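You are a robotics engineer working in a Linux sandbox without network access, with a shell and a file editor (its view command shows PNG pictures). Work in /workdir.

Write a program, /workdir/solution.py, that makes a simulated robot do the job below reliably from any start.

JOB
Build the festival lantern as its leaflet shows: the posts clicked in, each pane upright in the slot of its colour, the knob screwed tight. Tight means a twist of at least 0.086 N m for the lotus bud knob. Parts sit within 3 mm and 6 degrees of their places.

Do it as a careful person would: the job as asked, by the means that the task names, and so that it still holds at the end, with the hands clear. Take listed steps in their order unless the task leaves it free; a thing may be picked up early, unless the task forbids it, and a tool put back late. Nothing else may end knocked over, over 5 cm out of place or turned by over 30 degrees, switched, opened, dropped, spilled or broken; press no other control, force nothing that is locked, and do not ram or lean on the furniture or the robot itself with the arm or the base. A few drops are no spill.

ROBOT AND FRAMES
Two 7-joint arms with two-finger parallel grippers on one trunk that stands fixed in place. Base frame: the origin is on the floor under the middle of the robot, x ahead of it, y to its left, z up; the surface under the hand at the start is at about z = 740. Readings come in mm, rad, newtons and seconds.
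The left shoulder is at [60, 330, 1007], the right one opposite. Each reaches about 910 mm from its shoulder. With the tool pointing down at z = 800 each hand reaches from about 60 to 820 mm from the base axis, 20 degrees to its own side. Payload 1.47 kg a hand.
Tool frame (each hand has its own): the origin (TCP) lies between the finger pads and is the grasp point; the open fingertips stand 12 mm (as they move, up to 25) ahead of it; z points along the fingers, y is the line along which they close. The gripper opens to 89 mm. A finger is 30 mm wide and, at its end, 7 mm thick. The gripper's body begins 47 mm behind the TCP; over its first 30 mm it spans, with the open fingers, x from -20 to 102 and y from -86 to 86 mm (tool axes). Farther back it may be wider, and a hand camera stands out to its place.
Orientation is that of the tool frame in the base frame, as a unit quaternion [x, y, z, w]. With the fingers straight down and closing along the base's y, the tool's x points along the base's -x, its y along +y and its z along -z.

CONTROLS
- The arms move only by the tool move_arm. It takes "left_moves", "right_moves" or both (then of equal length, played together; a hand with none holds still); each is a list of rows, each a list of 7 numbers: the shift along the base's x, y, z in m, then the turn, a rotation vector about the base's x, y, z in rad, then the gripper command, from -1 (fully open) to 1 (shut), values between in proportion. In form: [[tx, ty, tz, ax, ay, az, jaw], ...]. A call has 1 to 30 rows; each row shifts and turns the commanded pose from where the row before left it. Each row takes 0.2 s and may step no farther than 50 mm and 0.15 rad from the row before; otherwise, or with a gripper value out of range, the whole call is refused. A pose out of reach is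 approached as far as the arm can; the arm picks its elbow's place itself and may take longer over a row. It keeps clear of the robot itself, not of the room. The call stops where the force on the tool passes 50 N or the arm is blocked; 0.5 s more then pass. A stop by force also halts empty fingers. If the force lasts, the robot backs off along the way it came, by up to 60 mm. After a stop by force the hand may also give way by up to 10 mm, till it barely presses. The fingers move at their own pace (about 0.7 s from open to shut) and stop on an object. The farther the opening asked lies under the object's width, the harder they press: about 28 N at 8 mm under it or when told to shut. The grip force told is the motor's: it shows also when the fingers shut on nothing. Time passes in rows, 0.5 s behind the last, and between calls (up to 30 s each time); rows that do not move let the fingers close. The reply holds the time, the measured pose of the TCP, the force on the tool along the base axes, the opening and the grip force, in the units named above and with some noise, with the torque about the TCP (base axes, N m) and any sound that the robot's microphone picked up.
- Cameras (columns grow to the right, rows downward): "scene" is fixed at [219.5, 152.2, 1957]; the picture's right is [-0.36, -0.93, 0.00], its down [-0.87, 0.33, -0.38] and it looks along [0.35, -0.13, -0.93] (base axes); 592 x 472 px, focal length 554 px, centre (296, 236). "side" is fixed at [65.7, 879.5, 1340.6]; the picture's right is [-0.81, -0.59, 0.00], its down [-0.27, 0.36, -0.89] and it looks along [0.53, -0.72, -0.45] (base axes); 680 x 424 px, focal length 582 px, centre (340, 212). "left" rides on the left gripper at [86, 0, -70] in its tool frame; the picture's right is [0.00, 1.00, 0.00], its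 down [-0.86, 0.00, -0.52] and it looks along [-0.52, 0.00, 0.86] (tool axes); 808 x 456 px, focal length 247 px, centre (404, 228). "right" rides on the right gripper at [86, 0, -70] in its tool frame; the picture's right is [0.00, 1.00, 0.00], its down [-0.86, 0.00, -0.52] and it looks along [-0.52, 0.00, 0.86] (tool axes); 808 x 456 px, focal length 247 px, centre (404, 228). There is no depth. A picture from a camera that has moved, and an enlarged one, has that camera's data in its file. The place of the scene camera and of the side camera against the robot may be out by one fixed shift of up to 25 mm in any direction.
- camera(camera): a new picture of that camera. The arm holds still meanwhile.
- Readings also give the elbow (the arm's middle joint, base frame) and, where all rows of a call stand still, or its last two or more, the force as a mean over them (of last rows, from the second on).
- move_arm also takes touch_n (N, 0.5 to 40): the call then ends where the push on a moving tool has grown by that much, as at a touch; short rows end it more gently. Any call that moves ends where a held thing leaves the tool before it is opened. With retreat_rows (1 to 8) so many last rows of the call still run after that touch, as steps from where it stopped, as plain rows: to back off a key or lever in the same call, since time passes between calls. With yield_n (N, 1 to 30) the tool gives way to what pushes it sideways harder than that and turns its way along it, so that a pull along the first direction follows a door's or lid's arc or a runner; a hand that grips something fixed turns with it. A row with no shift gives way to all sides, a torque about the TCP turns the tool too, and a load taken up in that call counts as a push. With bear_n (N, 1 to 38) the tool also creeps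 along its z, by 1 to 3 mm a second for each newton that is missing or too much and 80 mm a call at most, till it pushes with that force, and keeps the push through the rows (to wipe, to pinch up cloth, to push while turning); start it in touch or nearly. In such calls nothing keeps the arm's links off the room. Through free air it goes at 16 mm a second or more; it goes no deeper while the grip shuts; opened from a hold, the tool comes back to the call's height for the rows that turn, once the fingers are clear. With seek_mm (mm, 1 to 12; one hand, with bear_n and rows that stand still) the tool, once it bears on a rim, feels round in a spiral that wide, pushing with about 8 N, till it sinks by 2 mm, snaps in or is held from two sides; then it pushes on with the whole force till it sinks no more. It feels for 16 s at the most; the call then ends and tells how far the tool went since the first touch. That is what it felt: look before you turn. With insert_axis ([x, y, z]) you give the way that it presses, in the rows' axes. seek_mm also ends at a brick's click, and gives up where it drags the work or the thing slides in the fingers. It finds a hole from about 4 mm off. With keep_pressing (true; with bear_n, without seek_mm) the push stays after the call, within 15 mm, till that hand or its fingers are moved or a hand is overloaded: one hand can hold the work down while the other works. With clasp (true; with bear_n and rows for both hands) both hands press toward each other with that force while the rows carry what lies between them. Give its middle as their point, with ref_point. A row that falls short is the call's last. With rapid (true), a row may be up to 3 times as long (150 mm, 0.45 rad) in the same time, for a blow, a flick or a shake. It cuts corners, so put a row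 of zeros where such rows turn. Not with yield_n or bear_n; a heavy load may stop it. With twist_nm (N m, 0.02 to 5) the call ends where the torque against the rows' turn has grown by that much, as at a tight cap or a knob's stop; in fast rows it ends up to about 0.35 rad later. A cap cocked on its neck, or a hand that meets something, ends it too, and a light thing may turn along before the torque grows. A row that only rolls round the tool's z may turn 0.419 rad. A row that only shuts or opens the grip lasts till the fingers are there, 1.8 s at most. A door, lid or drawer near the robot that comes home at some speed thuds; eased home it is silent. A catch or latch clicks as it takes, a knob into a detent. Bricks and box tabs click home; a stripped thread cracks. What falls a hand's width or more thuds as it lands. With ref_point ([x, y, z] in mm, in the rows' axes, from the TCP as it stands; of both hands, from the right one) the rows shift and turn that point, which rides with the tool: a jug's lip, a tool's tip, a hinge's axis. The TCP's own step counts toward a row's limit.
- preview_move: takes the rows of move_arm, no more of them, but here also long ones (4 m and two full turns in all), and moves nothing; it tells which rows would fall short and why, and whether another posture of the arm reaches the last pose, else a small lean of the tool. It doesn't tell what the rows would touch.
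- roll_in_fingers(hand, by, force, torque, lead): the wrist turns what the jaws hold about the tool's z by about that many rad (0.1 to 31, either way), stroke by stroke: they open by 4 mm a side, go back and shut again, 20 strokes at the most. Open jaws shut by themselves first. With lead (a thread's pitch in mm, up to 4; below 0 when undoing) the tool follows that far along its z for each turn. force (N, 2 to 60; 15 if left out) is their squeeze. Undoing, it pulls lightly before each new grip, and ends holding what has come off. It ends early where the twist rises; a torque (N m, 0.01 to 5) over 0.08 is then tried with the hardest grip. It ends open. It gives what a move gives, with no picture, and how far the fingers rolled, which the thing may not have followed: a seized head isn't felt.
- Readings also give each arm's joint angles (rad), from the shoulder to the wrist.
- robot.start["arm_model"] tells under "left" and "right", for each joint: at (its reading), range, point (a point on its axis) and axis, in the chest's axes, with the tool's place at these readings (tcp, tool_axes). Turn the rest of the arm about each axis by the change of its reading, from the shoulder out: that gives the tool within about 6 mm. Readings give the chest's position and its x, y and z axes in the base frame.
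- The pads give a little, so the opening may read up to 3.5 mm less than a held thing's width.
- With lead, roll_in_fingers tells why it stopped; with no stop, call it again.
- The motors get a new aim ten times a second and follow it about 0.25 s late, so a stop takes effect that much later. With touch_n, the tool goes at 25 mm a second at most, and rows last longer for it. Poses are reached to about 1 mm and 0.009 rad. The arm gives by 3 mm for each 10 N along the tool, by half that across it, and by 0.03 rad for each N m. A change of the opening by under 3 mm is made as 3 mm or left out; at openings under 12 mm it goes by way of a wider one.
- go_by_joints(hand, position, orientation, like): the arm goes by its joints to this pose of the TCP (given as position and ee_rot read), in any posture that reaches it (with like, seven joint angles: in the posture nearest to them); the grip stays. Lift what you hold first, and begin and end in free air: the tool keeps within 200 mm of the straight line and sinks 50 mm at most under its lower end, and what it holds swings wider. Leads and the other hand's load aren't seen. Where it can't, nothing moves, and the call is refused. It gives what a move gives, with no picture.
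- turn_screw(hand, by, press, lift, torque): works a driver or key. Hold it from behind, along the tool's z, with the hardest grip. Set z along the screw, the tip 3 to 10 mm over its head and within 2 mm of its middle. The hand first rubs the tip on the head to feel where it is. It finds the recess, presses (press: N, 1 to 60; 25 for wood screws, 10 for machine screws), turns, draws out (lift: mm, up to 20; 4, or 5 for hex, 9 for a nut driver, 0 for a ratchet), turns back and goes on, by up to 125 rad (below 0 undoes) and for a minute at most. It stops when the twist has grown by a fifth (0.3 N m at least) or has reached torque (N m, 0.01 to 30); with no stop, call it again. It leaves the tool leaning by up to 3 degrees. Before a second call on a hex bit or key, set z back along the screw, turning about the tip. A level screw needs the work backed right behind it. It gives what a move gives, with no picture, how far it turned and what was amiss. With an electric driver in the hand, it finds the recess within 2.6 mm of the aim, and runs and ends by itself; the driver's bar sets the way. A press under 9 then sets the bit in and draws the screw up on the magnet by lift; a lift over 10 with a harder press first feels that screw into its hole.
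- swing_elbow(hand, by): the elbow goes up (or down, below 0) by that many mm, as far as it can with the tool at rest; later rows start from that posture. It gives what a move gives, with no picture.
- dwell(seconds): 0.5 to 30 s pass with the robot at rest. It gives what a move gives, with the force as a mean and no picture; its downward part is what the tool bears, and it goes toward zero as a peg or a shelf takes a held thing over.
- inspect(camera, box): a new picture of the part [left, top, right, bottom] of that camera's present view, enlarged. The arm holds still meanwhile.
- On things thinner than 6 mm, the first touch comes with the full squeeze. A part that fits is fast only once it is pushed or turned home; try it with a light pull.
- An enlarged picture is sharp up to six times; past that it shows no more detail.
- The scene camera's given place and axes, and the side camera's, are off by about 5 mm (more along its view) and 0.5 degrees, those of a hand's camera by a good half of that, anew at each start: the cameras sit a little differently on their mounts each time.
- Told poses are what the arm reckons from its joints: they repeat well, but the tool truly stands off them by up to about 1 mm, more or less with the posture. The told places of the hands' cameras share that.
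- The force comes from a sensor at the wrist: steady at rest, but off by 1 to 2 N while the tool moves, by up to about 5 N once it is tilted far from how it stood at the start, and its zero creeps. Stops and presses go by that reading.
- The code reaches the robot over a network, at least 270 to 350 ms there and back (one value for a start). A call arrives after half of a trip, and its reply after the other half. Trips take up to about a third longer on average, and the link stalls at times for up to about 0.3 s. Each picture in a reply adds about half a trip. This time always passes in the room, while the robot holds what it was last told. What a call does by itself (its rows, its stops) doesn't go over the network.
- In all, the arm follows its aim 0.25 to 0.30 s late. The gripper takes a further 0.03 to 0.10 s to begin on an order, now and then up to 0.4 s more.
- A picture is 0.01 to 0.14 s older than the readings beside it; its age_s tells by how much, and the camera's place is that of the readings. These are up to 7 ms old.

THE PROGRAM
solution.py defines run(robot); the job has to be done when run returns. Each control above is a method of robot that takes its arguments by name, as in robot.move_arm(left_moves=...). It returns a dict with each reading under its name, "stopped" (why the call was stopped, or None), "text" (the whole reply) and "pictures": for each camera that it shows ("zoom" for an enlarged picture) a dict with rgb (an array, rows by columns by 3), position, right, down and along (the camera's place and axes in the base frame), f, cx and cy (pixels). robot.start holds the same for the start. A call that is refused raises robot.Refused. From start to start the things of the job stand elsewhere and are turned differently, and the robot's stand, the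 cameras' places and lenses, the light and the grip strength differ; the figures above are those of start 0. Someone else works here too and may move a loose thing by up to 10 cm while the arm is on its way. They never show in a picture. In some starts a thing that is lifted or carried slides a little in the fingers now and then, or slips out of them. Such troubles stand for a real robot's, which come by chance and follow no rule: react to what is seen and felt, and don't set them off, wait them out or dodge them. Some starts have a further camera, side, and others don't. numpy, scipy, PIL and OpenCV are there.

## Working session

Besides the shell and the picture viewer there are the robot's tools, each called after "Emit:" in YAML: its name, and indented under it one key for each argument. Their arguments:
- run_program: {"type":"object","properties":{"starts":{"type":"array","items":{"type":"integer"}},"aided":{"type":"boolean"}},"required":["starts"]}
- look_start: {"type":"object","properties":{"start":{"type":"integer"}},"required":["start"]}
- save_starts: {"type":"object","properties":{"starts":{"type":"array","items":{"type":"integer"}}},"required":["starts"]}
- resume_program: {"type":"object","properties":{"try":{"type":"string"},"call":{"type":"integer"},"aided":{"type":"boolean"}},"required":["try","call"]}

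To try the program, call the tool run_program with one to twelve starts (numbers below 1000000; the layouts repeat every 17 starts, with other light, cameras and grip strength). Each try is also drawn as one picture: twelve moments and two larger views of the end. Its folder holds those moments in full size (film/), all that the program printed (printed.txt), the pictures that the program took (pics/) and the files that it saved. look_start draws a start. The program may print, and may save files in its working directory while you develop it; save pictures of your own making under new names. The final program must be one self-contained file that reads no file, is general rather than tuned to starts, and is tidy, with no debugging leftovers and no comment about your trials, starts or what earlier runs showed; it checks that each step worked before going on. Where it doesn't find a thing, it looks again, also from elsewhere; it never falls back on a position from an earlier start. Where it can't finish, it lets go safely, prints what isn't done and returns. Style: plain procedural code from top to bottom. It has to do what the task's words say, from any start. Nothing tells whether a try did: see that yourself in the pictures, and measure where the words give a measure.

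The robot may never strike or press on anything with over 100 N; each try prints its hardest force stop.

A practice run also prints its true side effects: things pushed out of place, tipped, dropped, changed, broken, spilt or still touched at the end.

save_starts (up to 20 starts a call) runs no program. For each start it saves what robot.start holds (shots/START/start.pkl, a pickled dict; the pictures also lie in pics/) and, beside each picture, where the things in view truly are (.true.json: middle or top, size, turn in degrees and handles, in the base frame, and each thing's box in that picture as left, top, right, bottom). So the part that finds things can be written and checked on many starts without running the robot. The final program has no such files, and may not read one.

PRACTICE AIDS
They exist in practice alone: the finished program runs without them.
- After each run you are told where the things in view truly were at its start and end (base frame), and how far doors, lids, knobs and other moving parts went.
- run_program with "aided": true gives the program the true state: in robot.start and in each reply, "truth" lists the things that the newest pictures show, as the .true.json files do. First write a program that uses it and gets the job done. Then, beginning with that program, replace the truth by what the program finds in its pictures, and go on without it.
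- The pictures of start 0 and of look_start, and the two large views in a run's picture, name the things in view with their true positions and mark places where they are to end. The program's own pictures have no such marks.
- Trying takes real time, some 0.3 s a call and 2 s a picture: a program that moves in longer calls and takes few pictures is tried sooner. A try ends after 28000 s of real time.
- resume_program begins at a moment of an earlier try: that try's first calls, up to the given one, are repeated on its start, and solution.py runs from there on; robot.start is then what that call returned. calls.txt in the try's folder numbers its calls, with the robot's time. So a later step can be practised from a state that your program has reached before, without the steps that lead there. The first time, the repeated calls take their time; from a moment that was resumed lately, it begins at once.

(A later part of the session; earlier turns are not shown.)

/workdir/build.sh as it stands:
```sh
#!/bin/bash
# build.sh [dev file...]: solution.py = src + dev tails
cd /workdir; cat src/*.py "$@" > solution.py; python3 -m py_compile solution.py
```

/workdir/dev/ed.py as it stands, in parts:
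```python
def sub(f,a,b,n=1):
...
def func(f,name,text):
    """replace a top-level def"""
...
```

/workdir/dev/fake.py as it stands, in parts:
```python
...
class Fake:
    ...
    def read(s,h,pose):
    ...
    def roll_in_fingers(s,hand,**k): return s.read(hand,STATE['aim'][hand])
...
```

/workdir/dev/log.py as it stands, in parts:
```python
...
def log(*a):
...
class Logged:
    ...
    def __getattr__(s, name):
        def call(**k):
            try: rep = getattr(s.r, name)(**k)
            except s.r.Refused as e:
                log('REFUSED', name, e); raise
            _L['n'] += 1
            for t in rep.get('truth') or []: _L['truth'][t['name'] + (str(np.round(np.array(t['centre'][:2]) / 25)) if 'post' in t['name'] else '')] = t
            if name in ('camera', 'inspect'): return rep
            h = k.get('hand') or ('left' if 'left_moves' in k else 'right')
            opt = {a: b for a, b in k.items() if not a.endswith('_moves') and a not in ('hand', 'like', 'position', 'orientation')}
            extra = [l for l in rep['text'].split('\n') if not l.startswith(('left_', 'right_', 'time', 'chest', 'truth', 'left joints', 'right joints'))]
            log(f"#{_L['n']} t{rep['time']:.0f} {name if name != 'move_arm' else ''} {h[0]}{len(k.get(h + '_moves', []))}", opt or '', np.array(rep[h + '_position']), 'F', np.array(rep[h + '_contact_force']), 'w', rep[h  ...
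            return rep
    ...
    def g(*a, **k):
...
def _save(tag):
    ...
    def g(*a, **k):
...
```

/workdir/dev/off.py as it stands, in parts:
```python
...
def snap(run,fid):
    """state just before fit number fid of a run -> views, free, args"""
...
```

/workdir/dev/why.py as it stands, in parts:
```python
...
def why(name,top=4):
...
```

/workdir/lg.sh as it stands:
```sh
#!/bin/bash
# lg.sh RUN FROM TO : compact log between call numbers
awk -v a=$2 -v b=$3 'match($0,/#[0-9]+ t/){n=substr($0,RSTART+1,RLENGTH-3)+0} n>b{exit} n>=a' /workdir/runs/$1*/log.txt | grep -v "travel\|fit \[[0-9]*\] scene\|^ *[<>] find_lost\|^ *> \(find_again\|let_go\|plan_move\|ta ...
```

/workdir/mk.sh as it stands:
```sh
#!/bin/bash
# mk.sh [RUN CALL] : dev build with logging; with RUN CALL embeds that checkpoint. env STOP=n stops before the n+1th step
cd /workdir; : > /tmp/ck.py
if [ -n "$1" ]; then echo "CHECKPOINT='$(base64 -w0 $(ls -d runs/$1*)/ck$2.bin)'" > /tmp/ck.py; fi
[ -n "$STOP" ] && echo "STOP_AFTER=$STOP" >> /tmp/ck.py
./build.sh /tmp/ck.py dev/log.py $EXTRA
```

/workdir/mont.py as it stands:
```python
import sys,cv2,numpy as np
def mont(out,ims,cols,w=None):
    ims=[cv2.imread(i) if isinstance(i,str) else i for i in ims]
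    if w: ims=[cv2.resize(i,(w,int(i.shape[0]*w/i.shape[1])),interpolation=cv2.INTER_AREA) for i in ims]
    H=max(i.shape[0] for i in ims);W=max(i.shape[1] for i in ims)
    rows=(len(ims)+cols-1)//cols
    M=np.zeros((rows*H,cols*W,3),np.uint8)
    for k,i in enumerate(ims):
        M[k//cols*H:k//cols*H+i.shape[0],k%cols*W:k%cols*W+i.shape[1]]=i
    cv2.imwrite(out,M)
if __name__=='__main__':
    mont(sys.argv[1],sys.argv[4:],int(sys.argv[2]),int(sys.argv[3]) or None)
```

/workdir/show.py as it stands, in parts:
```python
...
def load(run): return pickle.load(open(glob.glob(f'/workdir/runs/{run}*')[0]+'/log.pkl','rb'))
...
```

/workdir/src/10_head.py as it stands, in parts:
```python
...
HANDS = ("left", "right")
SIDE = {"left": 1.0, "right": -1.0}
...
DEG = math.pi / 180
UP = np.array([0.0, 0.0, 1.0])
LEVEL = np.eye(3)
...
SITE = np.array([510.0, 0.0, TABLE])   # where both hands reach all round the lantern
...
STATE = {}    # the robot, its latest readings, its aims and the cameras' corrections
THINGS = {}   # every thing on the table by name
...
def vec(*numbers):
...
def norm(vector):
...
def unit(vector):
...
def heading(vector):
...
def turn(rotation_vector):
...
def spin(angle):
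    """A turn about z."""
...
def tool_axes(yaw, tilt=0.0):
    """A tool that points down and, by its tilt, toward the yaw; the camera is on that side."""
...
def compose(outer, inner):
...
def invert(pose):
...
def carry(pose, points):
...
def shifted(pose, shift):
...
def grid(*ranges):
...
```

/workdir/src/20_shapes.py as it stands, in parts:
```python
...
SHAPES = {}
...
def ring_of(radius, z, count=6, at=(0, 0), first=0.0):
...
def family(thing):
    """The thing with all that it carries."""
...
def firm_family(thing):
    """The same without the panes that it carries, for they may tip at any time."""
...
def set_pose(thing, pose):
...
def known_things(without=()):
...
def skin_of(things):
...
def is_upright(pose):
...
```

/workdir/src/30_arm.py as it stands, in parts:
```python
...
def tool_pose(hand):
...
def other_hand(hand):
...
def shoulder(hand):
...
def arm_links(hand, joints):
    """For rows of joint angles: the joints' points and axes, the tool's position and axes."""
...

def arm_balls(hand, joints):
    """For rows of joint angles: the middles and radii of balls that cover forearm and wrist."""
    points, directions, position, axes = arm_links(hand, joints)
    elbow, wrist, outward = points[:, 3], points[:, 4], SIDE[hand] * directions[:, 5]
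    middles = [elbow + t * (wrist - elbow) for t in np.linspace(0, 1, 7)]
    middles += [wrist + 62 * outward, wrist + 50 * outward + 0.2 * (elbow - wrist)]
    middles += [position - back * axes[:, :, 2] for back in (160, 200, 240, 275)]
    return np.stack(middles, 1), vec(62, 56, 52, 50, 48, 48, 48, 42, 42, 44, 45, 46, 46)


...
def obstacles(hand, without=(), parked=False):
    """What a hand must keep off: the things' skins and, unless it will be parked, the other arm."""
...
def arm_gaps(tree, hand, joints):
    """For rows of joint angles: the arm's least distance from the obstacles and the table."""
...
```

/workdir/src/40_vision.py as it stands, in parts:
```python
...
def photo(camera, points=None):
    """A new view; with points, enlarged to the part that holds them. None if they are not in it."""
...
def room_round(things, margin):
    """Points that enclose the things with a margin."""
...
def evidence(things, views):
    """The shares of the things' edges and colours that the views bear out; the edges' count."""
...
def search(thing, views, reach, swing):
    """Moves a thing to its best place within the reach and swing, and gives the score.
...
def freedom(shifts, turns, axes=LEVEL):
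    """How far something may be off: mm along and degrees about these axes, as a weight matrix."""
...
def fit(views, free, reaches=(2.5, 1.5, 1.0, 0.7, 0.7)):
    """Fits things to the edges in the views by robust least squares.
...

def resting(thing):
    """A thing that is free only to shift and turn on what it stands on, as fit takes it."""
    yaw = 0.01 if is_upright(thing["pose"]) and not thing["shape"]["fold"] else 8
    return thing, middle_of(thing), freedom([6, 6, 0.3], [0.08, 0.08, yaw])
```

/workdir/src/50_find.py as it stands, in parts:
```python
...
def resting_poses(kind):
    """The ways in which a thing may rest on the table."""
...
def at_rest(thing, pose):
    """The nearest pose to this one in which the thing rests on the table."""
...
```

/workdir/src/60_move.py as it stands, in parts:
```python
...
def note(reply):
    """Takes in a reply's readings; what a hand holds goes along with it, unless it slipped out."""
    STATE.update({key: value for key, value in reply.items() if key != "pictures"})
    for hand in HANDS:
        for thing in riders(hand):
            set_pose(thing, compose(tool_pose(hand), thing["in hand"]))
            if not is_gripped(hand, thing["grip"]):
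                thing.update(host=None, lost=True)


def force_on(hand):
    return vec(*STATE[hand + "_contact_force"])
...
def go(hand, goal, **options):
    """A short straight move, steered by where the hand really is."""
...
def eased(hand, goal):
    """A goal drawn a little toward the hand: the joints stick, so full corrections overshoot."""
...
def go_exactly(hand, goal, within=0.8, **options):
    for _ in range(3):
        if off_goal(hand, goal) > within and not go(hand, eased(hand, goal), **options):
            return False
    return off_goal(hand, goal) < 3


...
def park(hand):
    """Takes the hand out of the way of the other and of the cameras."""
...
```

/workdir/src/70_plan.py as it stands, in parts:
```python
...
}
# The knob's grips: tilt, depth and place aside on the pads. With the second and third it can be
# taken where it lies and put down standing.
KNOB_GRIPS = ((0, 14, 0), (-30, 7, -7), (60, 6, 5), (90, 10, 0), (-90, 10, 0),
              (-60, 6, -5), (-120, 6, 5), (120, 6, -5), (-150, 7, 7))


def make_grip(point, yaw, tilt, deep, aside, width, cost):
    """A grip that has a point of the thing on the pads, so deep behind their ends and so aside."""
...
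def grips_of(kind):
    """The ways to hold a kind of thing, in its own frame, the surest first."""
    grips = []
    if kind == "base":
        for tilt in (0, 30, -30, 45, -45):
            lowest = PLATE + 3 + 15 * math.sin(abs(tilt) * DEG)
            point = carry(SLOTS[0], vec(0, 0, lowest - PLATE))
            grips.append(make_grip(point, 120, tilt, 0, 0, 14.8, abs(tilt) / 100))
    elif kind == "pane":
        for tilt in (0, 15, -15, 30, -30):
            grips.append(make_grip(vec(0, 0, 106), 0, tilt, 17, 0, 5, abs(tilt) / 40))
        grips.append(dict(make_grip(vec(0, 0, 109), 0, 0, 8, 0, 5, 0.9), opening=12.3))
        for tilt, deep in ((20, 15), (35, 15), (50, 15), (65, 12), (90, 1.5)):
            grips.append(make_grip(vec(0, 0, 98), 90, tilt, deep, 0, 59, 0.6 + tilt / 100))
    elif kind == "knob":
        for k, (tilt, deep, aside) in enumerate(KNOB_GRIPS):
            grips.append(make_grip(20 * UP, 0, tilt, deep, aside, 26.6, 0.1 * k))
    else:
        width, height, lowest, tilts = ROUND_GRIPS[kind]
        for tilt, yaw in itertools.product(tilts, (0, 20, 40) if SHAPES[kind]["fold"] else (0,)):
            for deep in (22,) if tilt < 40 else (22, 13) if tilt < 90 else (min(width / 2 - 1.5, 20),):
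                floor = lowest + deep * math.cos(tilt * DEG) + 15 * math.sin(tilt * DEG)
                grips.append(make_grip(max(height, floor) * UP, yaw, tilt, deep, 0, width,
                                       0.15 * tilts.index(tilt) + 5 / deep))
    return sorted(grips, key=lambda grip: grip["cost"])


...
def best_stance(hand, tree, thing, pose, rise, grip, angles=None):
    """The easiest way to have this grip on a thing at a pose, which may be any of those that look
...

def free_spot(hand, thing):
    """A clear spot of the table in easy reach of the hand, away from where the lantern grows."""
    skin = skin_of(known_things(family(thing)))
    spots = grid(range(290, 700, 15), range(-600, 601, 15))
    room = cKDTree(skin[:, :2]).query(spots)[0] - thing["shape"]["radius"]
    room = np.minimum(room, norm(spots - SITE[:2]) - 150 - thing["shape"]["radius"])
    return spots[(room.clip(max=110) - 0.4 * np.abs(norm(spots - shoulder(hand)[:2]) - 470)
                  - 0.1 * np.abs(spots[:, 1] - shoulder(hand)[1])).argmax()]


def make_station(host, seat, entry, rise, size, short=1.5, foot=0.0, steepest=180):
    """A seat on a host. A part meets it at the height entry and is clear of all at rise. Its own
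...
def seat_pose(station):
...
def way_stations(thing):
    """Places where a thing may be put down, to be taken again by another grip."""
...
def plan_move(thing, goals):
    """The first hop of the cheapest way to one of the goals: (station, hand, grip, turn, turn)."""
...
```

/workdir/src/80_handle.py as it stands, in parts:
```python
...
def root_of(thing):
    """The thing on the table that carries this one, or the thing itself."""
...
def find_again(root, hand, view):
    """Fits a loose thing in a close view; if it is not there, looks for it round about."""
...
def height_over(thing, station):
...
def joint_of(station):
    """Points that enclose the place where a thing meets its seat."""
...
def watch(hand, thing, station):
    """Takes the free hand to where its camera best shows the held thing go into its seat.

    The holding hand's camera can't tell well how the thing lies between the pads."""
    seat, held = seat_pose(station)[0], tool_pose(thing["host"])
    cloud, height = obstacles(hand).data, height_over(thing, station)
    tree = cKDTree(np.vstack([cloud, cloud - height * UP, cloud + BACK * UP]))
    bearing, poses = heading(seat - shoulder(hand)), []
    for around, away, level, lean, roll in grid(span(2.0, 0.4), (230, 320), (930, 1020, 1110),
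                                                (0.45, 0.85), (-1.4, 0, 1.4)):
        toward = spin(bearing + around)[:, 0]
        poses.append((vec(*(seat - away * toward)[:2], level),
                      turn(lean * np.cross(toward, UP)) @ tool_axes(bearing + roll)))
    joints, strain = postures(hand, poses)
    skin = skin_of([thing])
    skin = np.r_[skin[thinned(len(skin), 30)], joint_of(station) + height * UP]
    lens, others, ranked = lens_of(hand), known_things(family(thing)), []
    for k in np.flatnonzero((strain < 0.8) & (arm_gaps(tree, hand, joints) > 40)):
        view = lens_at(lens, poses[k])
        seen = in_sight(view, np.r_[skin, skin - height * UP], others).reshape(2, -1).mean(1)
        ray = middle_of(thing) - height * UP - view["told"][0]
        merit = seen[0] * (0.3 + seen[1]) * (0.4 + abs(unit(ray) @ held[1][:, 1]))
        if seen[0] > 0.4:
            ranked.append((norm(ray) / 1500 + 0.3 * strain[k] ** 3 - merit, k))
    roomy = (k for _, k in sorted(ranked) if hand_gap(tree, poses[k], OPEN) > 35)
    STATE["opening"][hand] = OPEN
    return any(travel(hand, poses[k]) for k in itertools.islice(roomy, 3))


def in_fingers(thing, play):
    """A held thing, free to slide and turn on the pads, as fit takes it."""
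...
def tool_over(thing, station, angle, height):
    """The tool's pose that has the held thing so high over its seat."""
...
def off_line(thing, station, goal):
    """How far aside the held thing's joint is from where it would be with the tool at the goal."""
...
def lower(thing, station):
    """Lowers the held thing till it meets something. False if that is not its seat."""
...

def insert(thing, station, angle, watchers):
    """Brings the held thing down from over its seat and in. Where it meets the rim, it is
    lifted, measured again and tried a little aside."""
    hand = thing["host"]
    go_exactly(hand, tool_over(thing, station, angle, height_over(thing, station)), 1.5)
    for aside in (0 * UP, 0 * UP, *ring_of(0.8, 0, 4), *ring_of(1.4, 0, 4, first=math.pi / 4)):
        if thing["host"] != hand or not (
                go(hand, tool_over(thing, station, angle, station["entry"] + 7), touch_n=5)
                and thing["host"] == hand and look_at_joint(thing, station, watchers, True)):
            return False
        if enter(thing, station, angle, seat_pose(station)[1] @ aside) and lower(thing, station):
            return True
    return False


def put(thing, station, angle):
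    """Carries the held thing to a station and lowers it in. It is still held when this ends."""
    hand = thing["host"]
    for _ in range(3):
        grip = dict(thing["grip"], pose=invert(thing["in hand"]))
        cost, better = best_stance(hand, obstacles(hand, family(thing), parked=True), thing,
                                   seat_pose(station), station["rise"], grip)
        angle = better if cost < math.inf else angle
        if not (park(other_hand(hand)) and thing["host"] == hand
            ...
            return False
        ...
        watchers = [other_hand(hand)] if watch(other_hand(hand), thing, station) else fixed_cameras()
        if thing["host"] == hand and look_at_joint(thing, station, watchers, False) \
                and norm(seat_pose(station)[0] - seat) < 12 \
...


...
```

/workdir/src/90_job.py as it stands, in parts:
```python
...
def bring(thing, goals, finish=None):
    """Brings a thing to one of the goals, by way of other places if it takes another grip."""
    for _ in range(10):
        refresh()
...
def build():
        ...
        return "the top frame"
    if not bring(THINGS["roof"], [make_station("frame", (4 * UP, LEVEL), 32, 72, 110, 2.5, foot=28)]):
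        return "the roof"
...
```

```bash
cd /workdir && python3 mont.py v/a.png 2 800 runs/012*/f0235.jpg runs/012*/f0237.jpg runs/012*/f0238.jpg runs/012*/f0244.jpg; W=140 ./lg.sh 012 546 958 | grep "fit.*pane 6\|> enter\|< enter\|> put\|> grasp\|< put\|release" | awk 'NR<14 || NR>150' | cut -c1-110 | tail -42; head -5 runs/012*/calls.txt | cut -c1-200
```

```text
< enter False 
fit [245, 246, 247] right pane 6 [473.5 -39.3 776.7] yaw 159.2 z [-0.1 -0.3] moved [0.8 -0.3 0.2] 0.5deg ev 0.
> enter pane 6 @base 3.14 [0.3 0.7 0. ]
< enter False 
fit [248, 249, 250] right pane 6 [473.4 -39.5 777.3] yaw 159.4 z [-0.1 -0.2] moved [0.2 0.2 0.2] 0.3deg ev 0.8
> enter pane 6 @base 3.14 [-0.7 0.3 0. ]
< enter False 
fit [251, 252, 253] right pane 6 [470. -40.1 775.5] yaw 159.5 z [0.6 -0.2] moved [-1. 0.4 -0.5] 0.2deg ev 0.86
> enter pane 6 @base 3.14 [-0.3 -0.7 -0. ]
< enter False 
fit [254, 255, 256] right pane 6 [472.3 -39.7 777.3] yaw 159.2 z [-0.3 0. ] moved [1.1 -0.1 0.2] 0.5deg ev 0.8
> enter pane 6 @base 3.14 [1.3 0.6 -0. ]
< enter False 
1 4.4 s go_by_joints
2 8.2 s go_by_joints
3 8.6 s camera
4 10.2 s inspect
5 11.8 s inspect
```

View /workdir/v/a.png

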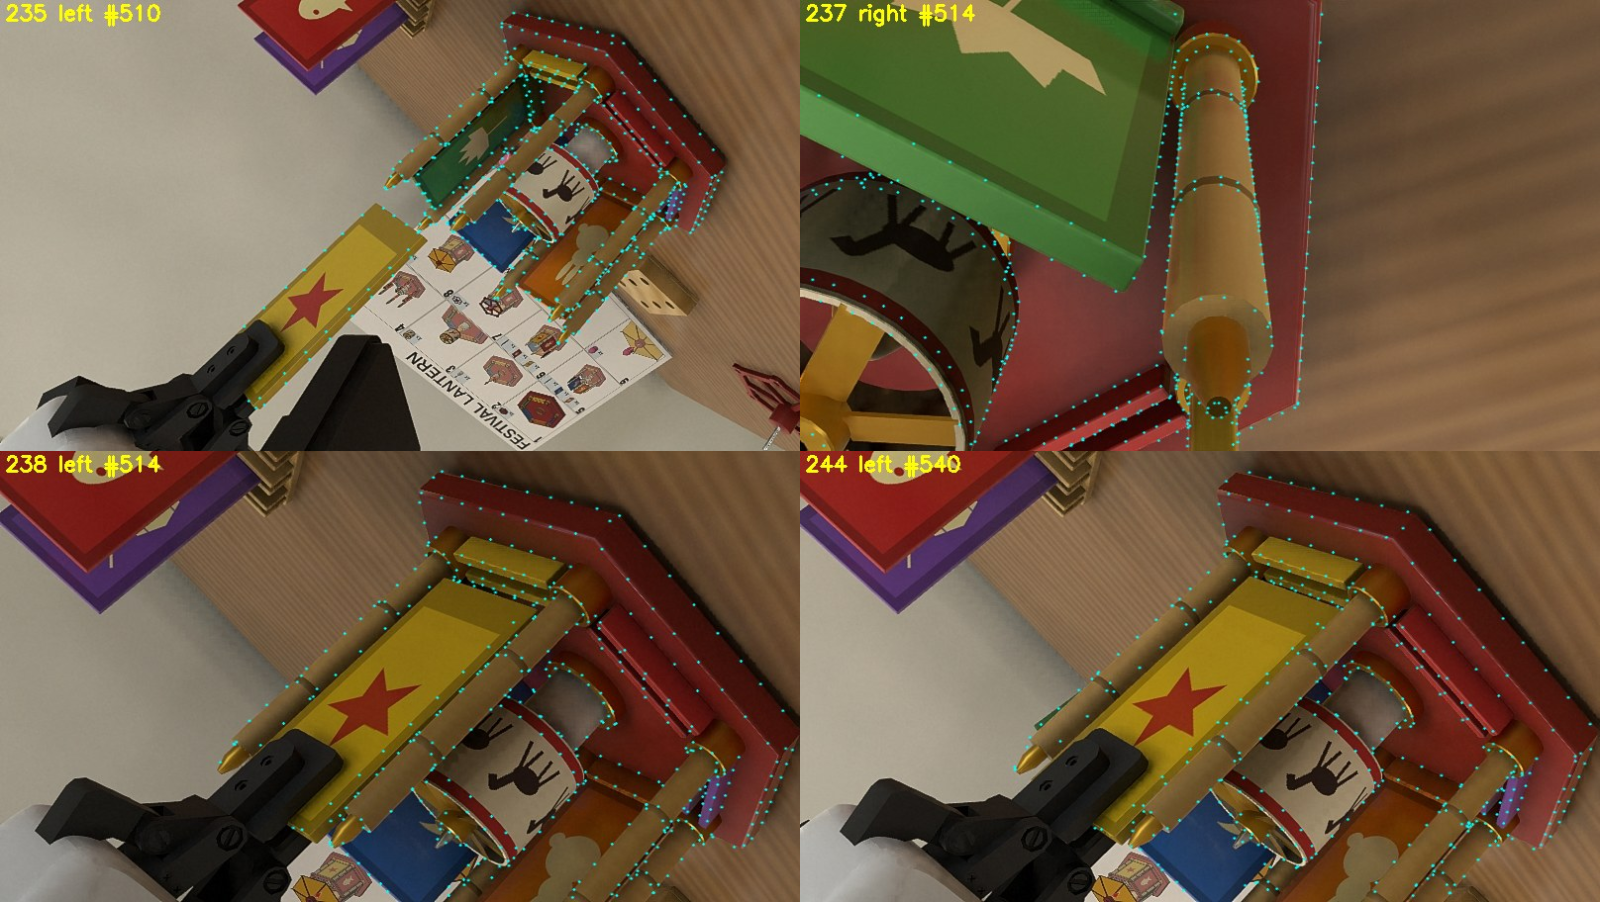

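```bash
cd /workdir && W=140 ./lg.sh 012 600 958 | grep "> enter\|< enter\|> put\|> grasp\|< put\|release\|watch" | cut -c1-60 | uniq -c | grep -v "enter False\|> enter" | tail -30; W=130 ./lg.sh 012 925 958 | grep -v "^[<>]" | tail -32
```

```text
      1 > watch left pane 6 @base
      1 < watch True 
      1 < enter True 
      1 > watch left pane 6 @base
      1 < watch True 
      1 < put False (16s)
      1 > put_back pane 6 @rack
      1 > put pane 6 @rack 0.00
      1 > watch left pane 6 @rack
      1 < watch True 
      1 < enter True 
      1 < put True (3s)
      1 > release pane 6 @rack right
      1 < release True 
      1 < put_back True (3s)
      1 > grasp pane 6 left grip15/5 0.00
      1 > put pane 6 @base 0.00
      1 > watch right pane 6 @base
      1 < watch True 
      1 < enter True 
      1 < put True 
      1 > release pane 6 @base left
      1 < release True 
      1 > grasp pane 6 left grip0/5 0.00
fit [349] left pane 6 [529.8 -178.8 746. ] yaw -74.7 z [1.3 0.4] moved [-1.4 0.3 -0. ] 0.7deg ev 0.99 0.89 137
#927 t1350 l1 [529.5 -160.3 917.8] F [0.2 -0.8 0.5] w 16.5 0.2 
#928 t1354 l2 T5 [532. -175.9 858.8] F [-0.1 -0.1 0.2] w 16.5 0.1 
#929 t1355 l1 [532.3 -175.8 859.1] F [0.6 0.1 0.5] w 5.0 26.4 
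#930 t1357 l1 T15 [531.3 -176. 887.5] F [0.1 -0.2 0.2] w 5.0 26.5 
#931 t1362 l18 [454.3 -36. 1018.7] F [-0.1 -0.5 0.3] w 5.0 26.7 
#932 t1363 l1 [457.2 -35.3 1018.5] F [-0.1 -0.6 0.4] w 5.0 26.6 
#933 t1366 r10 [428.5 -263.2 929.8] F [1.5 0.2 -0.3] w 88.8 0.1 
fit [350, 351, 352] left pane 6 [459.4 -35.7 906.4] yaw -25.4 z [0. -0.3] moved [0.4 0.5 0.9] 0.3deg ev 0.98 0.73 367
fit [350, 351, 352] left base [488.6 27.7 739.9] yaw -25.5 z [0.1 -0.1] moved [0.5 0.1 -0.1] 0.2deg ev 0.87 0.67 1006
#937 t1374 l4 T5 [457.2 -34.7 890.3] F [0.2 -0.4 0.4] w 5.0 26.1 
fit [353, 354, 355] left pane 6 [459.5 -35.7 777.9] yaw -25.3 z [0.1 0. ] moved [0.1 0.1 -0.1] 0.1deg ev 0.98 0.71 391
fit [353, 354, 355] left base [488.8 27.7 739.9] yaw -25.5 z [0. -0.1] moved [0.2 -0. -0.1] 0.1deg ev 0.88 0.66 570
#941 t1377 l1 [457.2 -34.3 888.2] F [-0.4 -0.3 0.6] w 5.0 26.3 
#942 t1378 l1 [456.5 -34.9 886.5] F [0.1 -0.4 0. ] w 5.0 26.0 
#943 t1380 l1 [456. -33.6 885.2] F [0.2 -0.3 0.5] w 5.0 26.6 
#944 t1381 l1 [456.4 -34.1 885.3] F [0.4 -0.2 0.8] w 5.0 26.1 
#945 t1382 l1 [456.8 -33.8 884.4] F [0.3 -0.4 0.2] w 5.0 26.6 
#946 t1383 l1 [456.8 -34. 884.6] F [0. -1. 0.3] w 5.0 26.7 
#947 t1384 l1 [456.9 -33.6 884.2] F [0.2 -0.8 0.5] w 5.0 26.1 
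#948 t1385 l1 [456.8 -33.8 884.3] F [0.2 -0.8 0.3] w 5.0 26.5 
#949 t1386 l1 [456.8 -35. 883.4] F [0.2 -0.5 0.4] w 5.0 26.5 
#950 t1387 l1 [456.7 -34.3 882.1] F [0.1 -0.6 0.6] w 5.0 26.5 
#951 t1388 l1 [456.6 -34. 880.9] F [0.2 -0.7 0.3] w 5.0 26.4 
#952 t1389 l1 [456.4 -34.2 880. ] F [0. -0.3 0.6] w 5.0 25.8 
#953 t1392 l7 T3 [456.2 -33.7 870.6] F [0.1 0. 1.1] w 5.0 26.6 STOP7 the force on the tool changed 
#954 t1393 l1 [456.2 -33.8 870.6] F [-0.2 -0.4 0.7] w 11.9 0.0 
#955 t1394 l1 [456.2 -33.8 870.6] F [0.2 -0.2 0.6] w 16.8 0.1 
#956 t1396 l2 [441.4 -26.6 933.6] F [0.3 -0.4 0.6] w 16.8 0.1 
fit [356, 357] left base [488.8 27.7 740.1] yaw -25.4 z [0. -0.1] moved [-0. -0. 0.3] 0.1deg ev 0.92 0.62 459
fit [356, 357] left pane 6 [458.4 -35. 757.8] yaw -25.3 z [3. 6.] moved [-0.6 -0.1 0. ] 0.4deg ev 0.99 0.85 341
CHECKPOINT 958 straighten pane 6
```

```bash
cd /workdir
cat dev/fake.py dev/why.py; python3 - <<'E'
import pickle
d=pickle.load(open('/workdir/shots/6/start.pkl','rb'))
print(d.keys()); print(d['text'][:1500])
E
```

```text
# kinematic dry run with perfect sight: tests planning and routes only
exec(open('/workdir/dev/off.py').read())
KN={0:(404,46),1:(769,64),2:(503,155),3:(787,76),4:(498,35),5:(740,246),6:(761,66),7:(495,305),8:(521,356),9:(503,175),10:(731,213),11:(435,167),12:(513,253),13:(493,366),14:(760,120),15:(398,99),16:(432,358)}
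LF={0:(807,307),1:(942,194),2:(835,289),3:(923,257),4:(952,304),5:(967,237),6:(961,314),7:(933,261),8:(914,358),9:(890,289),10:(935,335),11:(928,360),12:(951,296),13:(944,306),14:(919,258),15:(838,362),16:(936,328)}
class Fake:
    Refused=ValueError
    def __init__(s,d): s.start=d; s.t=0; s.worst=0
    def read(s,h,pose):
        j,st=postures(h,[pose]); w=STATE['opening'][h]; g=getattr(s,'want',None)
        held=g is not None and w<g['width'] and s.hand==h
        return {h+'_position':pose[0].tolist(),h+'_ee_rot':Rotation.from_matrix(pose[1]).as_quat().tolist(),h+'_joint angles':j[0].tolist(),h+'_width':g['width'] if held else w,h+'_grasp_force':25*held,'stopped':None,'text':'snap twist'}
    def move_arm(s,**k):
        h='left' if 'left_moves' in k else 'right'; rows=np.array(k[h+'_moves']); s.t+=.2*len(rows)+.85
        assert norm(rows[:,:3]).max()<.05 and norm(rows[:,3:6]).max()<.15,(norm(rows[:,:3]).max(),norm(rows[:,3:6]).max())
        return s.read(h,STATE['aim'][h])
    def go_by_joints(s,hand,position,orientation,like): return s.read(hand,(vec(*position),Rotation.from_quat(orientation).as_matrix()))
    def roll_in_fingers(s,hand,**k): return s.read(hand,STATE['aim'][hand])
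def survey():
    list_things(); T=truth(S); g=np.random.default_rng(SEED); J=lambda: g.uniform(-JIT,JIT,2)
    N={'lantern base':'base','lantern lamp':'lamp','shadow drum':'drum','top frame':'frame','lantern roof':'roof'}
    P=pickle.load(open('data/layouts.pkl','rb'))[S]
    for k,(x,y,a) in P.items(): set_pose(THINGS[k],(vec(x,y,TABLE),spin(a*DEG)))
    r=resting_poses('knob')[0]; place_middle(THINGS['knob'],(r[0],spin(g.uniform(0,6.28))@r[1]),KN[S]); place_middle(THINGS['leaflet'],(vec(0,0,TABLE),LEVEL),LF[S])
    for t in THINGS.values(): t['lost']=False
    ps=sorted(of_kind('pane'),key=lambda p:p['pose'][0][0])
    for p,c in zip(ps,'green orange red blue purple yellow'.split()): p['colour']=c
    STATE['slots']=dict(zip(PANE_ORDER,SLOTS[::-1])); return True
def refresh(*a): pass
def look_at(*a): return True
def look_at_joint(*a): return True
def sits_right(*a): return True
def lower(thing,station,angle): go(thing['host'],tool_over(thing,station,angle,0))
def press(h): return True
_g=grasp
def grasp(thing,hand,grip,angle):
    STATE['robot'].want=grip; STATE['robot'].hand=hand; ok=_g(thing,hand,grip,angle)
    OUT.append(f"{thing['name'].replace(' ','')[:5] if thing['kind'] not in('post','pane') else thing['kind'][:2]}{hand[0].upper()}{grip['tilt']}{'e' if grip['width']==59 else ''}{'' if ok else '!'}"); return ok
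_t=travel
def travel(h,g):
    ok=_t(h,g)
    if not ok: OUT.append('NOROUTE')
    return ok
JIT=0;SEED=0
if __name__=='__main__':
  for S in eval(sys.argv[1]):
    SEED=S+100*int(sys.argv[2]); OUT=[]; t0=time.time(); R=Fake(pickle.load(open(f'shots/{S}/start.pkl','rb'))); take_stock(R)
    for h in HANDS: go_by_joints(h,parking_pose(h))
    u=build(); print(S,f'{time.time()-t0:.0f}s sim{R.t:.0f}',u or 'OK',THINGS['base']['pose'][0][:2].round(),' '.join(OUT),flush=True)
exec(open('/workdir/dev/fake.py').read().split("if __name__")[0])
def setup(s,seed=0,gone=()):
    global S,OUT,SEED
    S=s;SEED=s+100*seed;OUT=[];take_stock(Fake(pickle.load(open(f'shots/{S}/start.pkl','rb'))))
    for h in HANDS: go_by_joints(h,parking_pose(h))
    survey()
    for g in gone: THINGS[g]['lost']=True
def why(name,top=4):
    t=THINGS[name]; rows=[]
    for h in HANDS:
        tree=obstacles(h,family(t),parked=True)
        for g in grips_of(t['kind']):
            for a in np.arange(t['shape']['fold'] or 48)*2*math.pi/(t['shape']['fold'] or 48):
                tool=compose((t['pose'][0],t['pose'][1]@spin(a)),g['pose']); tg=table_gaps(tool,g['width'])
                if tg[0]<0.3 or tg[1]<8 or norm(carry(tool,vec(0,0,-247))-shoulder(h))>760: continue
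                j,st=postures(h,[tool,backed(tool)]); ag=arm_gaps(tree,h,j); hg=min(hand_gap(tree,backed(tool,b),g['opening']) for b in (0,30,65)); _,lean,roll=split_axes(h,tool)
                rows.append((max(st.max()-1,0)*100+max(4-ag.min(),0)+max(1.5-hg,0)*10,h,g['tilt'],round(a/DEG),st,ag,round(hg,1),lean[:2],round(roll,1)))
    print(S,name,middle_of(t),t['pose'][1][:,2])
    for r in sorted(rows,key=lambda r:r[0])[:top]: print('   ',*r[1:])
dict_keys(['stopped', 'text', 'time', 'left_position', 'left_ee_rot', 'left_contact_force', 'left_torque', 'left_width', 'left_grasp_force', 'left_joint angles', 'left_elbow', 'right_position', 'right_ee_rot', 'right_contact_force', 'right_torque', 'right_width', 'right_grasp_force', 'right_joint angles', 'right_elbow', 'chest position', 'chest axes', 'pictures', 'arm_model'])
time: 0.0
left_position: [453.4, 300.7, 1048.6]
left_ee_rot: [0.0, 1.0, 0.0, 0.0]
left_contact_force: [0.0, 0.0, 0.0]
left_torque: [0.0, 0.0, 0.0]
left_width: 88.8
left_grasp_force: 0.1
left_joint angles: [1.215, -0.532, -0.904, 2.082, -0.414, 1.421, -2.693]
left_elbow: [56.9, 456.9, 1276.2]
right_position: [378.0, -573.5, 1090.3]
right_ee_rot: [0.0, 1.0, 0.0, 0.0]
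right_contact_force: [0.0, 0.0, 0.0]
right_torque: [0.0, 0.0, 0.0]
right_width: 88.8
right_grasp_force: 0.0
right_joint angles: [-0.845, -0.265, 0.162, 1.96, 0.044, 1.443, 2.449]
right_elbow: [47.9, -304.0, 1303.0]
chest position: [-0.1, 0.1, 1007.1]
chest axes: [[1.0, 0.0, 0.0], [0.0, 1.0, 0.0], [0.0, 0.0, 1.0]]
```

```bash
cd /workdir && cat > /tmp/e.py <<'E'
exec(open('/workdir/dev/ed.py').read())
func('80','look_at_joint','''
def look_at_joint(thing, station, watchers, play):
    """Measures the held thing and what it goes into, in the same pictures. False if either is
    not as it should be; play tells how loosely the thing's place in the fingers is known."""
    hand, root = thing["host"], root_of(THINGS[station["host"]])
    views = [photo(hand), photo(hand, joint_of(station))]
    views += [photo(camera, np.r_[room_round([thing], 25), joint_of(station)])
              for camera in watchers]
    views = [view for view in views if view]
    set_pose(root, at_rest(root, root["pose"]))
    starts = thing["pose"], root["pose"]
    fit(views, [in_fingers(thing, play), resting(root, 2.0)])
    for doubtful, start, reach, swing in ((root, starts[1], 8, 0.05), (thing, starts[0], 20, 0.5)):
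        if watchers and not matches(doubtful, views):
            set_pose(doubtful, start)
            search(doubtful, views, reach, swing)
            fit(views, [in_fingers(thing, play), resting(root, 2.0)])
    if matches(thing, views):
        thing["in hand"] = compose(invert(tool_pose(hand)), thing["pose"])
    if not matches(root, views):
        set_pose(root, starts[1])
        find_again(root, hand, None)
        return False
    return matches(thing, views)
''')
func('80','matches','''
def matches(thing, views):
    """Whether each view that shows enough of a thing has its edges where they should be."""
    found = [evidence(firm_family(thing), [view]) for view in views]
    return all(count < 40 or edges > 0.6 for edges, _, count in found)
''')
func('80','enter','''
def enter(thing, station, angle, aside, free):
    """Eases the held thing into the mouth of its seat in small steps, each of which also
    corrects it sideways. False if it meets the rim."""
    hand, entry, height = thing["host"], station["entry"], height_over(thing, station)
    for step in range(20):
        goal = shifted(tool_over(thing, station, angle, height), aside)
        waiting = 0.6 < height - entry < 3.2 and step < 10 and off_line(thing, station, goal) > 0.35
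        down = 0.3 if waiting else min(2.0, max(1.3, height - entry - 2.5))
        go(hand, shifted(eased(hand, goal), -down * UP))
        if thing["host"] != hand:
            return False
        height = height_over(thing, station)
        if height < max(entry - 3, station["short"]) or (force_on(hand) - free)[2] > 2.5:
            break
    return height < max(entry - 2, station["short"])
''')
func('80','insert','''
def insert(thing, station, angle):
    """Brings the held thing down from over its seat and in. Where it meets the rim, it is
    lifted and tried a little aside, best the way that the rim pushed it."""
    hand, aside = thing["host"], 0 * UP
    go_exactly(hand, tool_over(thing, station, angle, height_over(thing, station)), 1.5)
    free = force_on(hand)
    if not (go(hand, tool_over(thing, station, angle, station["entry"] + 7), touch_n=5)
            and thing["host"] == hand and look_at_joint(thing, station, [], 0.1)):
        return False
    for guess in ring_of(1.0, 0, 5)[[0, 2, 4, 1, 3]]:
        if enter(thing, station, angle, aside, free):
            return lower(thing, station)
        push = (force_on(hand) - free) * (1, 1, 0)
        aside = aside + 0.8 * unit(push) if norm(push) > 1 else seat_pose(station)[1] @ guess
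        go(hand, shifted(tool_pose(hand), 4 * UP))
        if thing["host"] != hand or norm(force_on(hand) - free) > 3:
            break
    return False
''')
sub('80','look_at_joint(thing, station, watchers, False)','look_at_joint(thing, station, watchers, 1.0)')
sub('80','insert(thing, station, angle, watchers):\n            return True','insert(thing, station, angle):\n            return True')
sub('80','''        poses.append((vec(*(seat - away * toward)[:2], level),
                      turn(lean * np.cross(toward, UP)) @ tool_axes(bearing + roll)))
''','''        pose = (vec(*(seat - away * toward)[:2], level),
                turn(lean * np.cross(toward, UP)) @ tool_axes(bearing + roll))
        poses += [pose] * off_trunk(pose)
''')
sub('30','''def arm_balls(''','''def off_trunk(pose):
    """Whether the hand keeps well away from the robot's own trunk."""
    return bool(norm(carry(pose, vec(0, 0, -247))[:2]) > 260)


def arm_balls(''')
sub('40','''def resting(thing):''','''def resting(thing, reach=6.0):''')
sub('40','freedom([6, 6, 0.3], [0.08, 0.08, yaw])','freedom([reach, reach, 0.3], [0.08, 0.08, yaw])')
sub('90','make_station("frame", (4 * UP, LEVEL), 32, 72, 110, 2.5, foot=28)','make_station("frame", (5 * UP, LEVEL), 40, 68, 110, 10, foot=19)')
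sub('90','for _ in range(10):','for _ in range(3):')
E
python3 /tmp/e.py && cat > dev/ck.py <<'E'
# planner from a checkpoint
exec(open('/workdir/dev/why.py').read())
def loadck(run,n):
    global OUT,S
    OUT=[];S=run
    st,th,n,b=pickle.loads(zlib.decompress(open(glob.glob(f'/workdir/runs/{run}*')[0]+f'/ck{n}.bin','rb').read()))
    STATE.clear();THINGS.clear();STATE.update(st)
    for name,t in th.items(): THINGS[name]=dict(t,shape=SHAPES[t['kind']])
E
cat > /tmp/t.py <<'E'
exec(open('/workdir/dev/ck.py').read())
loadck('012',1111)
k=THINGS['knob']
goal=make_station("frame", (64 * UP, LEVEL), 0, 15, 25, 1.5, steepest=0)
t0=time.time(); h=plan_move(k,[goal]); print(time.time()-t0, h and (h[0]['seat'][0],h[0]['seat'][1][:,2],h[1],h[2]['tilt'],h[3:]))
why('knob',8)
E
python3 /tmp/t.py; grep -n "out of reach" runs/012*/log.txt | cut -c1-420 | head -3
```

```text
0.28972840309143066 None
012 knob [755.16  63.96 753.28] [-0.83 -0.56  0.07]
    left 60 0 [0.69 0.57] [54.57 81.83] 32.8 [ 0.41 -0.21] -2.0
    left 60 7 [0.45 0.25] [45.49 78.15] 23.7 [ 0.35 -0.32] -2.0
    left 60 352 [0.94 0.89] [40.25 75.31] 40.0 [ 0.46 -0.1 ] -2.1
    left -60 172 [0.94 0.89] [40.29 75.35] 40.0 [ 0.46 -0.1 ] 1.1
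    left -60 180 [0.69 0.57] [54.57 81.83] 40.0 [ 0.41 -0.21] 1.1
    left -60 188 [0.45 0.25] [45.47 78.14] 40.0 [ 0.35 -0.32] 1.1
    right -60 172 [0.78 0.49] [43.73 93.69] 40.0 [ 0.18 -0.44] 0.1
    right -60 180 [0.75 0.45] [33.04 83.95] 40.0 [ 0.04 -0.46] 0.1
1196:    #501 t832  l10  [207.1 -71.6 950.5] F [ 0.1 -0.8  0. ] w 88.8 0.1  left hand out of reach, approached as far as the arm can: row 4 (row 4: the arm would meet the other arm; short by 19.0 mm and 0.07 rad)
1197:    #502 t833  l4  [207.2 -71.4 950.6] F [ 0.  -0.7 -0.1] w 88.8 0.1  left hand out of reach, approached as far as the arm can: row 1 (row 1: the arm would meet the other arm; short by 29.0 mm and 0.105 rad)
1198:    #503 t834  l4  [207.2 -71.4 950.6] F [ 0.  -0.8  0.1] w 88.8 0.1  left hand out of reach, approached as far as the arm can: row 1 (row 1: the arm would meet the other arm; short by 29.0 mm and 0.105 rad)
```

```bash
cd /workdir && cat > /tmp/e.py <<'E'
exec(open('/workdir/dev/ed.py').read())
func('30','off_trunk','')
sub('80','''        pose = (vec(*(seat - away * toward)[:2], level),
                turn(lean * np.cross(toward, UP)) @ tool_axes(bearing + roll))
        poses += [pose] * off_trunk(pose)
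''','''        poses.append((vec(*(seat - away * toward)[:2], level),
                      turn(lean * np.cross(toward, UP)) @ tool_axes(bearing + roll)))
''')
E
python3 /tmp/e.py; cat > /tmp/t.py <<'E'
exec(open('/workdir/dev/ck.py').read())
snap('012',233)
for h in HANDS:
    p=arm_links(h,np.array([STATE[h+'_joint angles']])); print(h,p[0][0].round(),p[2])
loadck('012',1111)
k=THINGS['knob']
goal=make_station("frame", (64 * UP, LEVEL), 0, 15, 25, 1.5, steepest=0)
here=make_station(None,k['pose'],0,12,0)
for st in [here]+way_stations(k)+[goal]:
    print(seat_pose(st)[0],seat_pose(st)[1][:,2])
    for h in HANDS:
        tree=obstacles(h,[k],parked=True)
        print('   ',h,[(g['tilt'],round(c,1)) for g in grips_of('knob') for c in [best_stance(h,tree,k,seat_pose(st),st['rise'],g)[0]] if c<99])
E
python3 /tmp/t.py
```

```text
left [[  60.  330. 1007.]
 [  60.  330. 1007.]
 [  55.  340. 1300.]
 [  46.  288. 1301.]
 [  -3.  -15. 1130.]
 [  -3.  -15. 1130.]
 [  41.  -70. 1029.]] [[153.05 -63.06 930.55]]
right [[  60. -330. 1007.]
 [  60. -330. 1007.]
 [ 138. -380. 1285.]
 [ 175. -343. 1281.]
 [ 425.  -96. 1267.]
 [ 425.  -96. 1267.]
 [ 474.  -40. 1169.]] [[ 473.5   -40.41 1019.52]]
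[771.36  74.97 751.99] [-0.83 -0.56  0.07]
    left [(60, np.float64(1.1)), (-60, np.float64(1.0))]
    right [(-60, np.float64(0.7))]
[530. 390. 752.] [0.99 0.13 0.07]
    left [(60, np.float64(0.7)), (90, np.float64(0.0)), (120, np.float64(0.7))]
    right []
[530. 390. 752.] [-0.99 -0.13  0.07]
    left [(-90, np.float64(0.1)), (-60, np.float64(0.9)), (-120, np.float64(0.9))]
    right []
[530. 390. 740.] [0. 0. 1.]
    left [(0, np.float64(0.0)), (-30, np.float64(0.7))]
    right []
[ 500. -495.  752.] [ 0.93 -0.35  0.07]
    left []
    right [(60, np.float64(0.7)), (90, np.float64(0.0)), (120, np.float64(0.8))]
[ 500. -495.  752.] [-0.93  0.35  0.07]
    left []
    right [(-90, np.float64(0.1)), (-60, np.float64(1.1)), (-120, np.float64(0.9))]
[ 500. -495.  740.] [0. 0. 1.]
    left []
    right [(0, np.float64(0.0)), (-30, np.float64(0.7))]
[488.81  27.11 945.99] [-0. -0.  1.]
    left [(0, np.float64(0.0)), (-30, np.float64(0.6)), (60, np.float64(0.5)), (-60, np.float64(1.0))]
    right [(0, np.float64(0.0)), (-30, np.float64(0.6)), (60, np.float64(0.3)), (90, np.float64(2.3)), (-60, np.float64(0.9))]
```

```bash
cd /workdir && cat > /tmp/t.py <<'E'
exec(open('/workdir/dev/ck.py').read())
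loadck('012',1111)
k=THINGS['knob']; tree=cKDTree(np.array([[5000.,0,0]]))
h='left'; print(STATE['model'][h]['range'].T)
for name,rest,yaws in (('lying',resting_poses('knob')[0],range(0,360,45)),('stand',resting_poses('knob')[1],[0])):
  for yaw in yaws:
    out=[]
    for d in (330,400,470,540,610,680,750,820):
        pose=(vec(60+d,330,rest[0][2]),spin(yaw*DEG)@rest[1])
        out.append(','.join(str(g['tilt']) for g in grips_of('knob') if best_stance(h,tree,k,pose,15,g)[0]<99))
    print(name,yaw,' | '.join(out))
E
python3 /tmp/t.py
```

```text
[[-3.05 -2.02 -3.05 -0.05 -3.05 -1.66 -3.05]
 [ 3.05  2.06  3.05  3.16  3.05  3.11  3.05]]
lying 0 60,90 | 60,90 | 60,90,120 | 60,90,120 | 90,120 | 90,120 | 120 | 120
lying 45 60,90,-90,-60 | 60,90,-90,-60,-120,120 | 60,90,-90,-60,-120,120 | 60,90,-90,-60,-120,120 | 90,-90,-120,120 | 90,-90,-120,120 | -120,120 | 
lying 90 -30,60,90,-90,-60,-120,120 | -30,60,90,-90,-60,-120,120 | -30,60,90,-90,-60,-120,120 | -30,60,90,-90,-60,-120,120 | -30,60,90,-90,-60,-120,120 | 60,90,-90,-60,-120,120 |  | 
lying 135 90,-90,-120,120 | 60,90,-90,-60,-120,120 | -30,60,90,-90,-60,-120,120 | -30,60,90,-90,-60,-120,120 | -30,60,90,-90,-60 | -30,60,90,-90,-60 | -30,60,-60 | -30
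lying 180 -90,-120 | -90,-120 | -90,-60,-120 | -30,-90,-60,-120 | -30,-90,-60 | -30,-90,-60 | -30,-60 | -30,-60
lying 225 90,-90,-120,120 | 60,90,-90,-60,-120,120 | -30,60,90,-90,-60,-120,120 | -30,60,90,-90,-60,-120,120 | -30,60,90,-90,-60 | -30,60,90,-90,-60 | -30,60,-60 | -30
lying 270 -30,60,90,-90,-60,-120,120 | -30,60,90,-90,-60,-120,120 | -30,60,90,-90,-60,-120,120 | -30,60,90,-90,-60,-120,120 | -30,60,90,-90,-60,-120,120 | 60,90,-90,-60,-120,120 |  | 
lying 315 60,90,-90,-60 | 60,90,-90,-60,-120,120 | 60,90,-90,-60,-120,120 | 60,90,-90,-60,-120,120 | 90,-90,-120,120 | 90,-90,-120,120 | -120,120 | 
stand 0 0,-30 | 0,-30 | 0,-30 | 0,-30 | 0,-30 | 0,-30 | -30 | -30
```

```bash
cd /workdir && cat > /tmp/e.py <<'E'
exec(open('/workdir/dev/ed.py').read())
sub('70','''# The knob's grips: tilt, depth and place aside on the pads. With the second and third it can be
# taken where it lies and put down standing.
KNOB_GRIPS = ((0, 14, 0), (-30, 7, -7), (60, 6, 5), (90, 10, 0), (-90, 10, 0),
              (-60, 6, -5), (-120, 6, 5), (120, 6, -5), (-150, 7, 7))
''','''# The tilts at which the knob is taken where it lies; with the first it can be put down standing.
KNOB_TILTS = (-30, 90, -90, 75, -75, 105, -105, 60, -60, 120, -120, -45, 135)
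''')
sub('70','''        for k, (tilt, deep, aside) in enumerate(KNOB_GRIPS):
            grips.append(make_grip(20 * UP, 0, tilt, deep, aside, 26.6, 0.1 * k))
''','''        grips.append(make_grip(20 * UP, 0, 0, 14, 0, 26.6, 0))
        for k, tilt in enumerate(KNOB_TILTS):
            lean, aside = abs(90 - abs(tilt)) * DEG, math.copysign(1, tilt) * (90 - abs(tilt)) / 8
            deep = (10.7 - (15 - abs(aside)) * math.sin(lean)) / math.cos(lean)
            grips.append(make_grip(20 * UP, 0, tilt, deep, aside, 26.6, 0.1 + 0.03 * k))
''')
func('70','free_spot','''
def free_spots(hand, thing):
    """Two clear spots of the table in easy reach of the hand, away from where the lantern grows."""
    skin = skin_of(known_things(family(thing)))
    spots = grid(range(300, 720, 15), range(-555, 556, 15))
    room = np.minimum(cKDTree(skin[:, :2]).query(spots)[0], norm(spots - SITE[:2]) - 150)
    merit = ((room - thing["shape"]["radius"]).clip(max=110)
             - 0.4 * np.abs(norm(spots - shoulder(hand)[:2]) - 480)
             - 0.1 * np.abs(spots[:, 1] - shoulder(hand)[1]))
    first = spots[merit.argmax()]
    second = spots[(merit - 1000 * (norm(spots - first) < 130)).argmax()]
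    return [spot for spot in (first, second)
            if room[(spots == spot).all(1)] > thing["shape"]["radius"] + 15]
''')
sub('70','''    for hand in HANDS:
        spot = free_spot(hand, thing)
        bearing = heading(spot - shoulder(hand)[:2])
        for position, axes in resting_poses(thing["kind"]):
            for yaw in (0,) if is_upright((position, axes)) else (bearing, bearing + math.pi):
                pose = vec(*spot, position[2]), spin(yaw) @ axes
                stations.append(make_station(None, pose, 0, 15, 0, 6.0))
''','''    for hand, (position, axes) in itertools.product(HANDS, resting_poses(thing["kind"])):
        for spot in free_spots(hand, thing):
            bearing = heading(spot - shoulder(hand)[:2])
            for yaw in (0,) if is_upright((position, axes)) else (1.8, -1.8):
                pose = vec(*spot, position[2]), spin(bearing + yaw) @ axes
                stations.append(make_station(None, pose, 0, 15, 0, 6.0))
''')
sub('80','''    for k in np.flatnonzero((strain < 0.8) & (arm_gaps(tree, hand, joints) > 40)):''','''    own_side = SIDE[hand] * arm_links(hand, joints)[0][:, 4, 1] > 40
    for k in np.flatnonzero((strain < 0.8) & own_side & (arm_gaps(tree, hand, joints) > 40)):''')
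E
python3 /tmp/e.py; cat > /tmp/t.py <<'E'
exec(open('/workdir/dev/ck.py').read())
loadck('012',1111)
k=THINGS['knob']
goal=make_station("frame", (64 * UP, LEVEL), 0, 15, 25, 1.5, steepest=0)
for i in range(3):
  t0=time.time(); h=plan_move(k,[goal]); print(time.time()-t0, h and (h[0]['seat'][0],h[0]['seat'][1][:,2],h[1],h[2]['tilt'],h[3:]))
  set_pose(k,seat_pose(h[0]))
print([(g['tilt'],g['pose'][0]) for g in grips_of('knob')][:3])
E
python3 /tmp/t.py
```

```text
1.0486807823181152 (array([ 495., -345.,  740.]), array([0., 0., 1.]), 'left', 60, (np.float64(0.0), np.float64(5.497787143782138)))
0.06223654747009277 (array([ 0.,  0., 64.]), array([0., 0., 1.]), 'right', 0, (np.float64(0.0), np.float64(1.0471975511965976)))
0.10039520263671875 (array([ 0.,  0., 64.]), array([0., 0., 1.]), 'left', 0, (np.float64(6.021385919380436), np.float64(6.021385919380436)))
[(0, array([ 0.  ,  0.  , 30.83])), (-30, array([14.71,  0.  , 30.47])), (90, array([-14.13,   0.  ,  20.  ]))]
```

```bash
cd /workdir && cat > /tmp/e.py <<'E'
exec(open('/workdir/dev/ed.py').read())
sub('/workdir/dev/log.py',"'w', rep[h + '_width']","'T', (np.array(rep[h + '_torque']) * 1000).round().astype(int), 'w', rep[h + '_width']")
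sub('/workdir/dev/log.py',"[:330]","[:700]")
E
python3 /tmp/e.py; cat > dev/x1.py <<'E'
_rel = release
def release(thing, station, hand):
    if thing['name'] == 'roof' and station['host']:
        h = height_over(thing, station); log('ROOF HEIGHT', h, thing['pose'][0]); station['seat'] = (station['seat'][0] + h * UP, LEVEL)
    r = _rel(thing, station, hand)
    if thing['name'] == 'knob' and station['host']:
        for h in HANDS: park(h)
        photo('scene', room_round([THINGS['base'], thing], 30)); raise SystemExit
    return r
def screw(hand):
    _save('screw')
    k = THINGS['knob']; w = other_hand(hand); pts = room_round([k], 30)
    photo(w, pts); photo(hand)
    for i in range(5):
        note(STATE["robot"].roll_in_fingers(hand=hand, by=6.3 if i == 0 else 31, force=15, torque=0.13, lead=1))
        STATE["aim"][hand] = tool_pose(hand); print(STATE['text'].split('\n')[-1][:300], STATE['stopped'])
        photo(w, pts); photo(hand)
        if STATE['stopped']: break
    return True
E
EXTRA=dev/x1.py ./mk.sh 012 1111 && cat > /tmp/e.py <<'E'
exec(open('/workdir/dev/ed.py').read())
f='/workdir/dev/fake.py'
sub(f,"def lower(thing,station,angle): go(thing['host'],tool_over(thing,station,angle,0))","""def lower(thing,station):
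    h=thing['host']; go(h,shifted(tool_pose(h),-height_over(thing,station)*UP)); return True
def insert(thing,station,angle): go(thing['host'],tool_over(thing,station,angle,0)); return True
_w=watch
def watch(*a):
    ok=_w(*a)
    if not ok: OUT.append('NOWATCH')
    return ok""")
sub(f,"h+'_grasp_force':25*held,","h+'_grasp_force':25*held,h+'_contact_force':[0,0,0],")
E
python3 /tmp/e.py; (nohup python3 dev/fake.py 'range(17)' 0 > /tmp/fake0.txt 2>&1 &)
```

```text
(no output)
```

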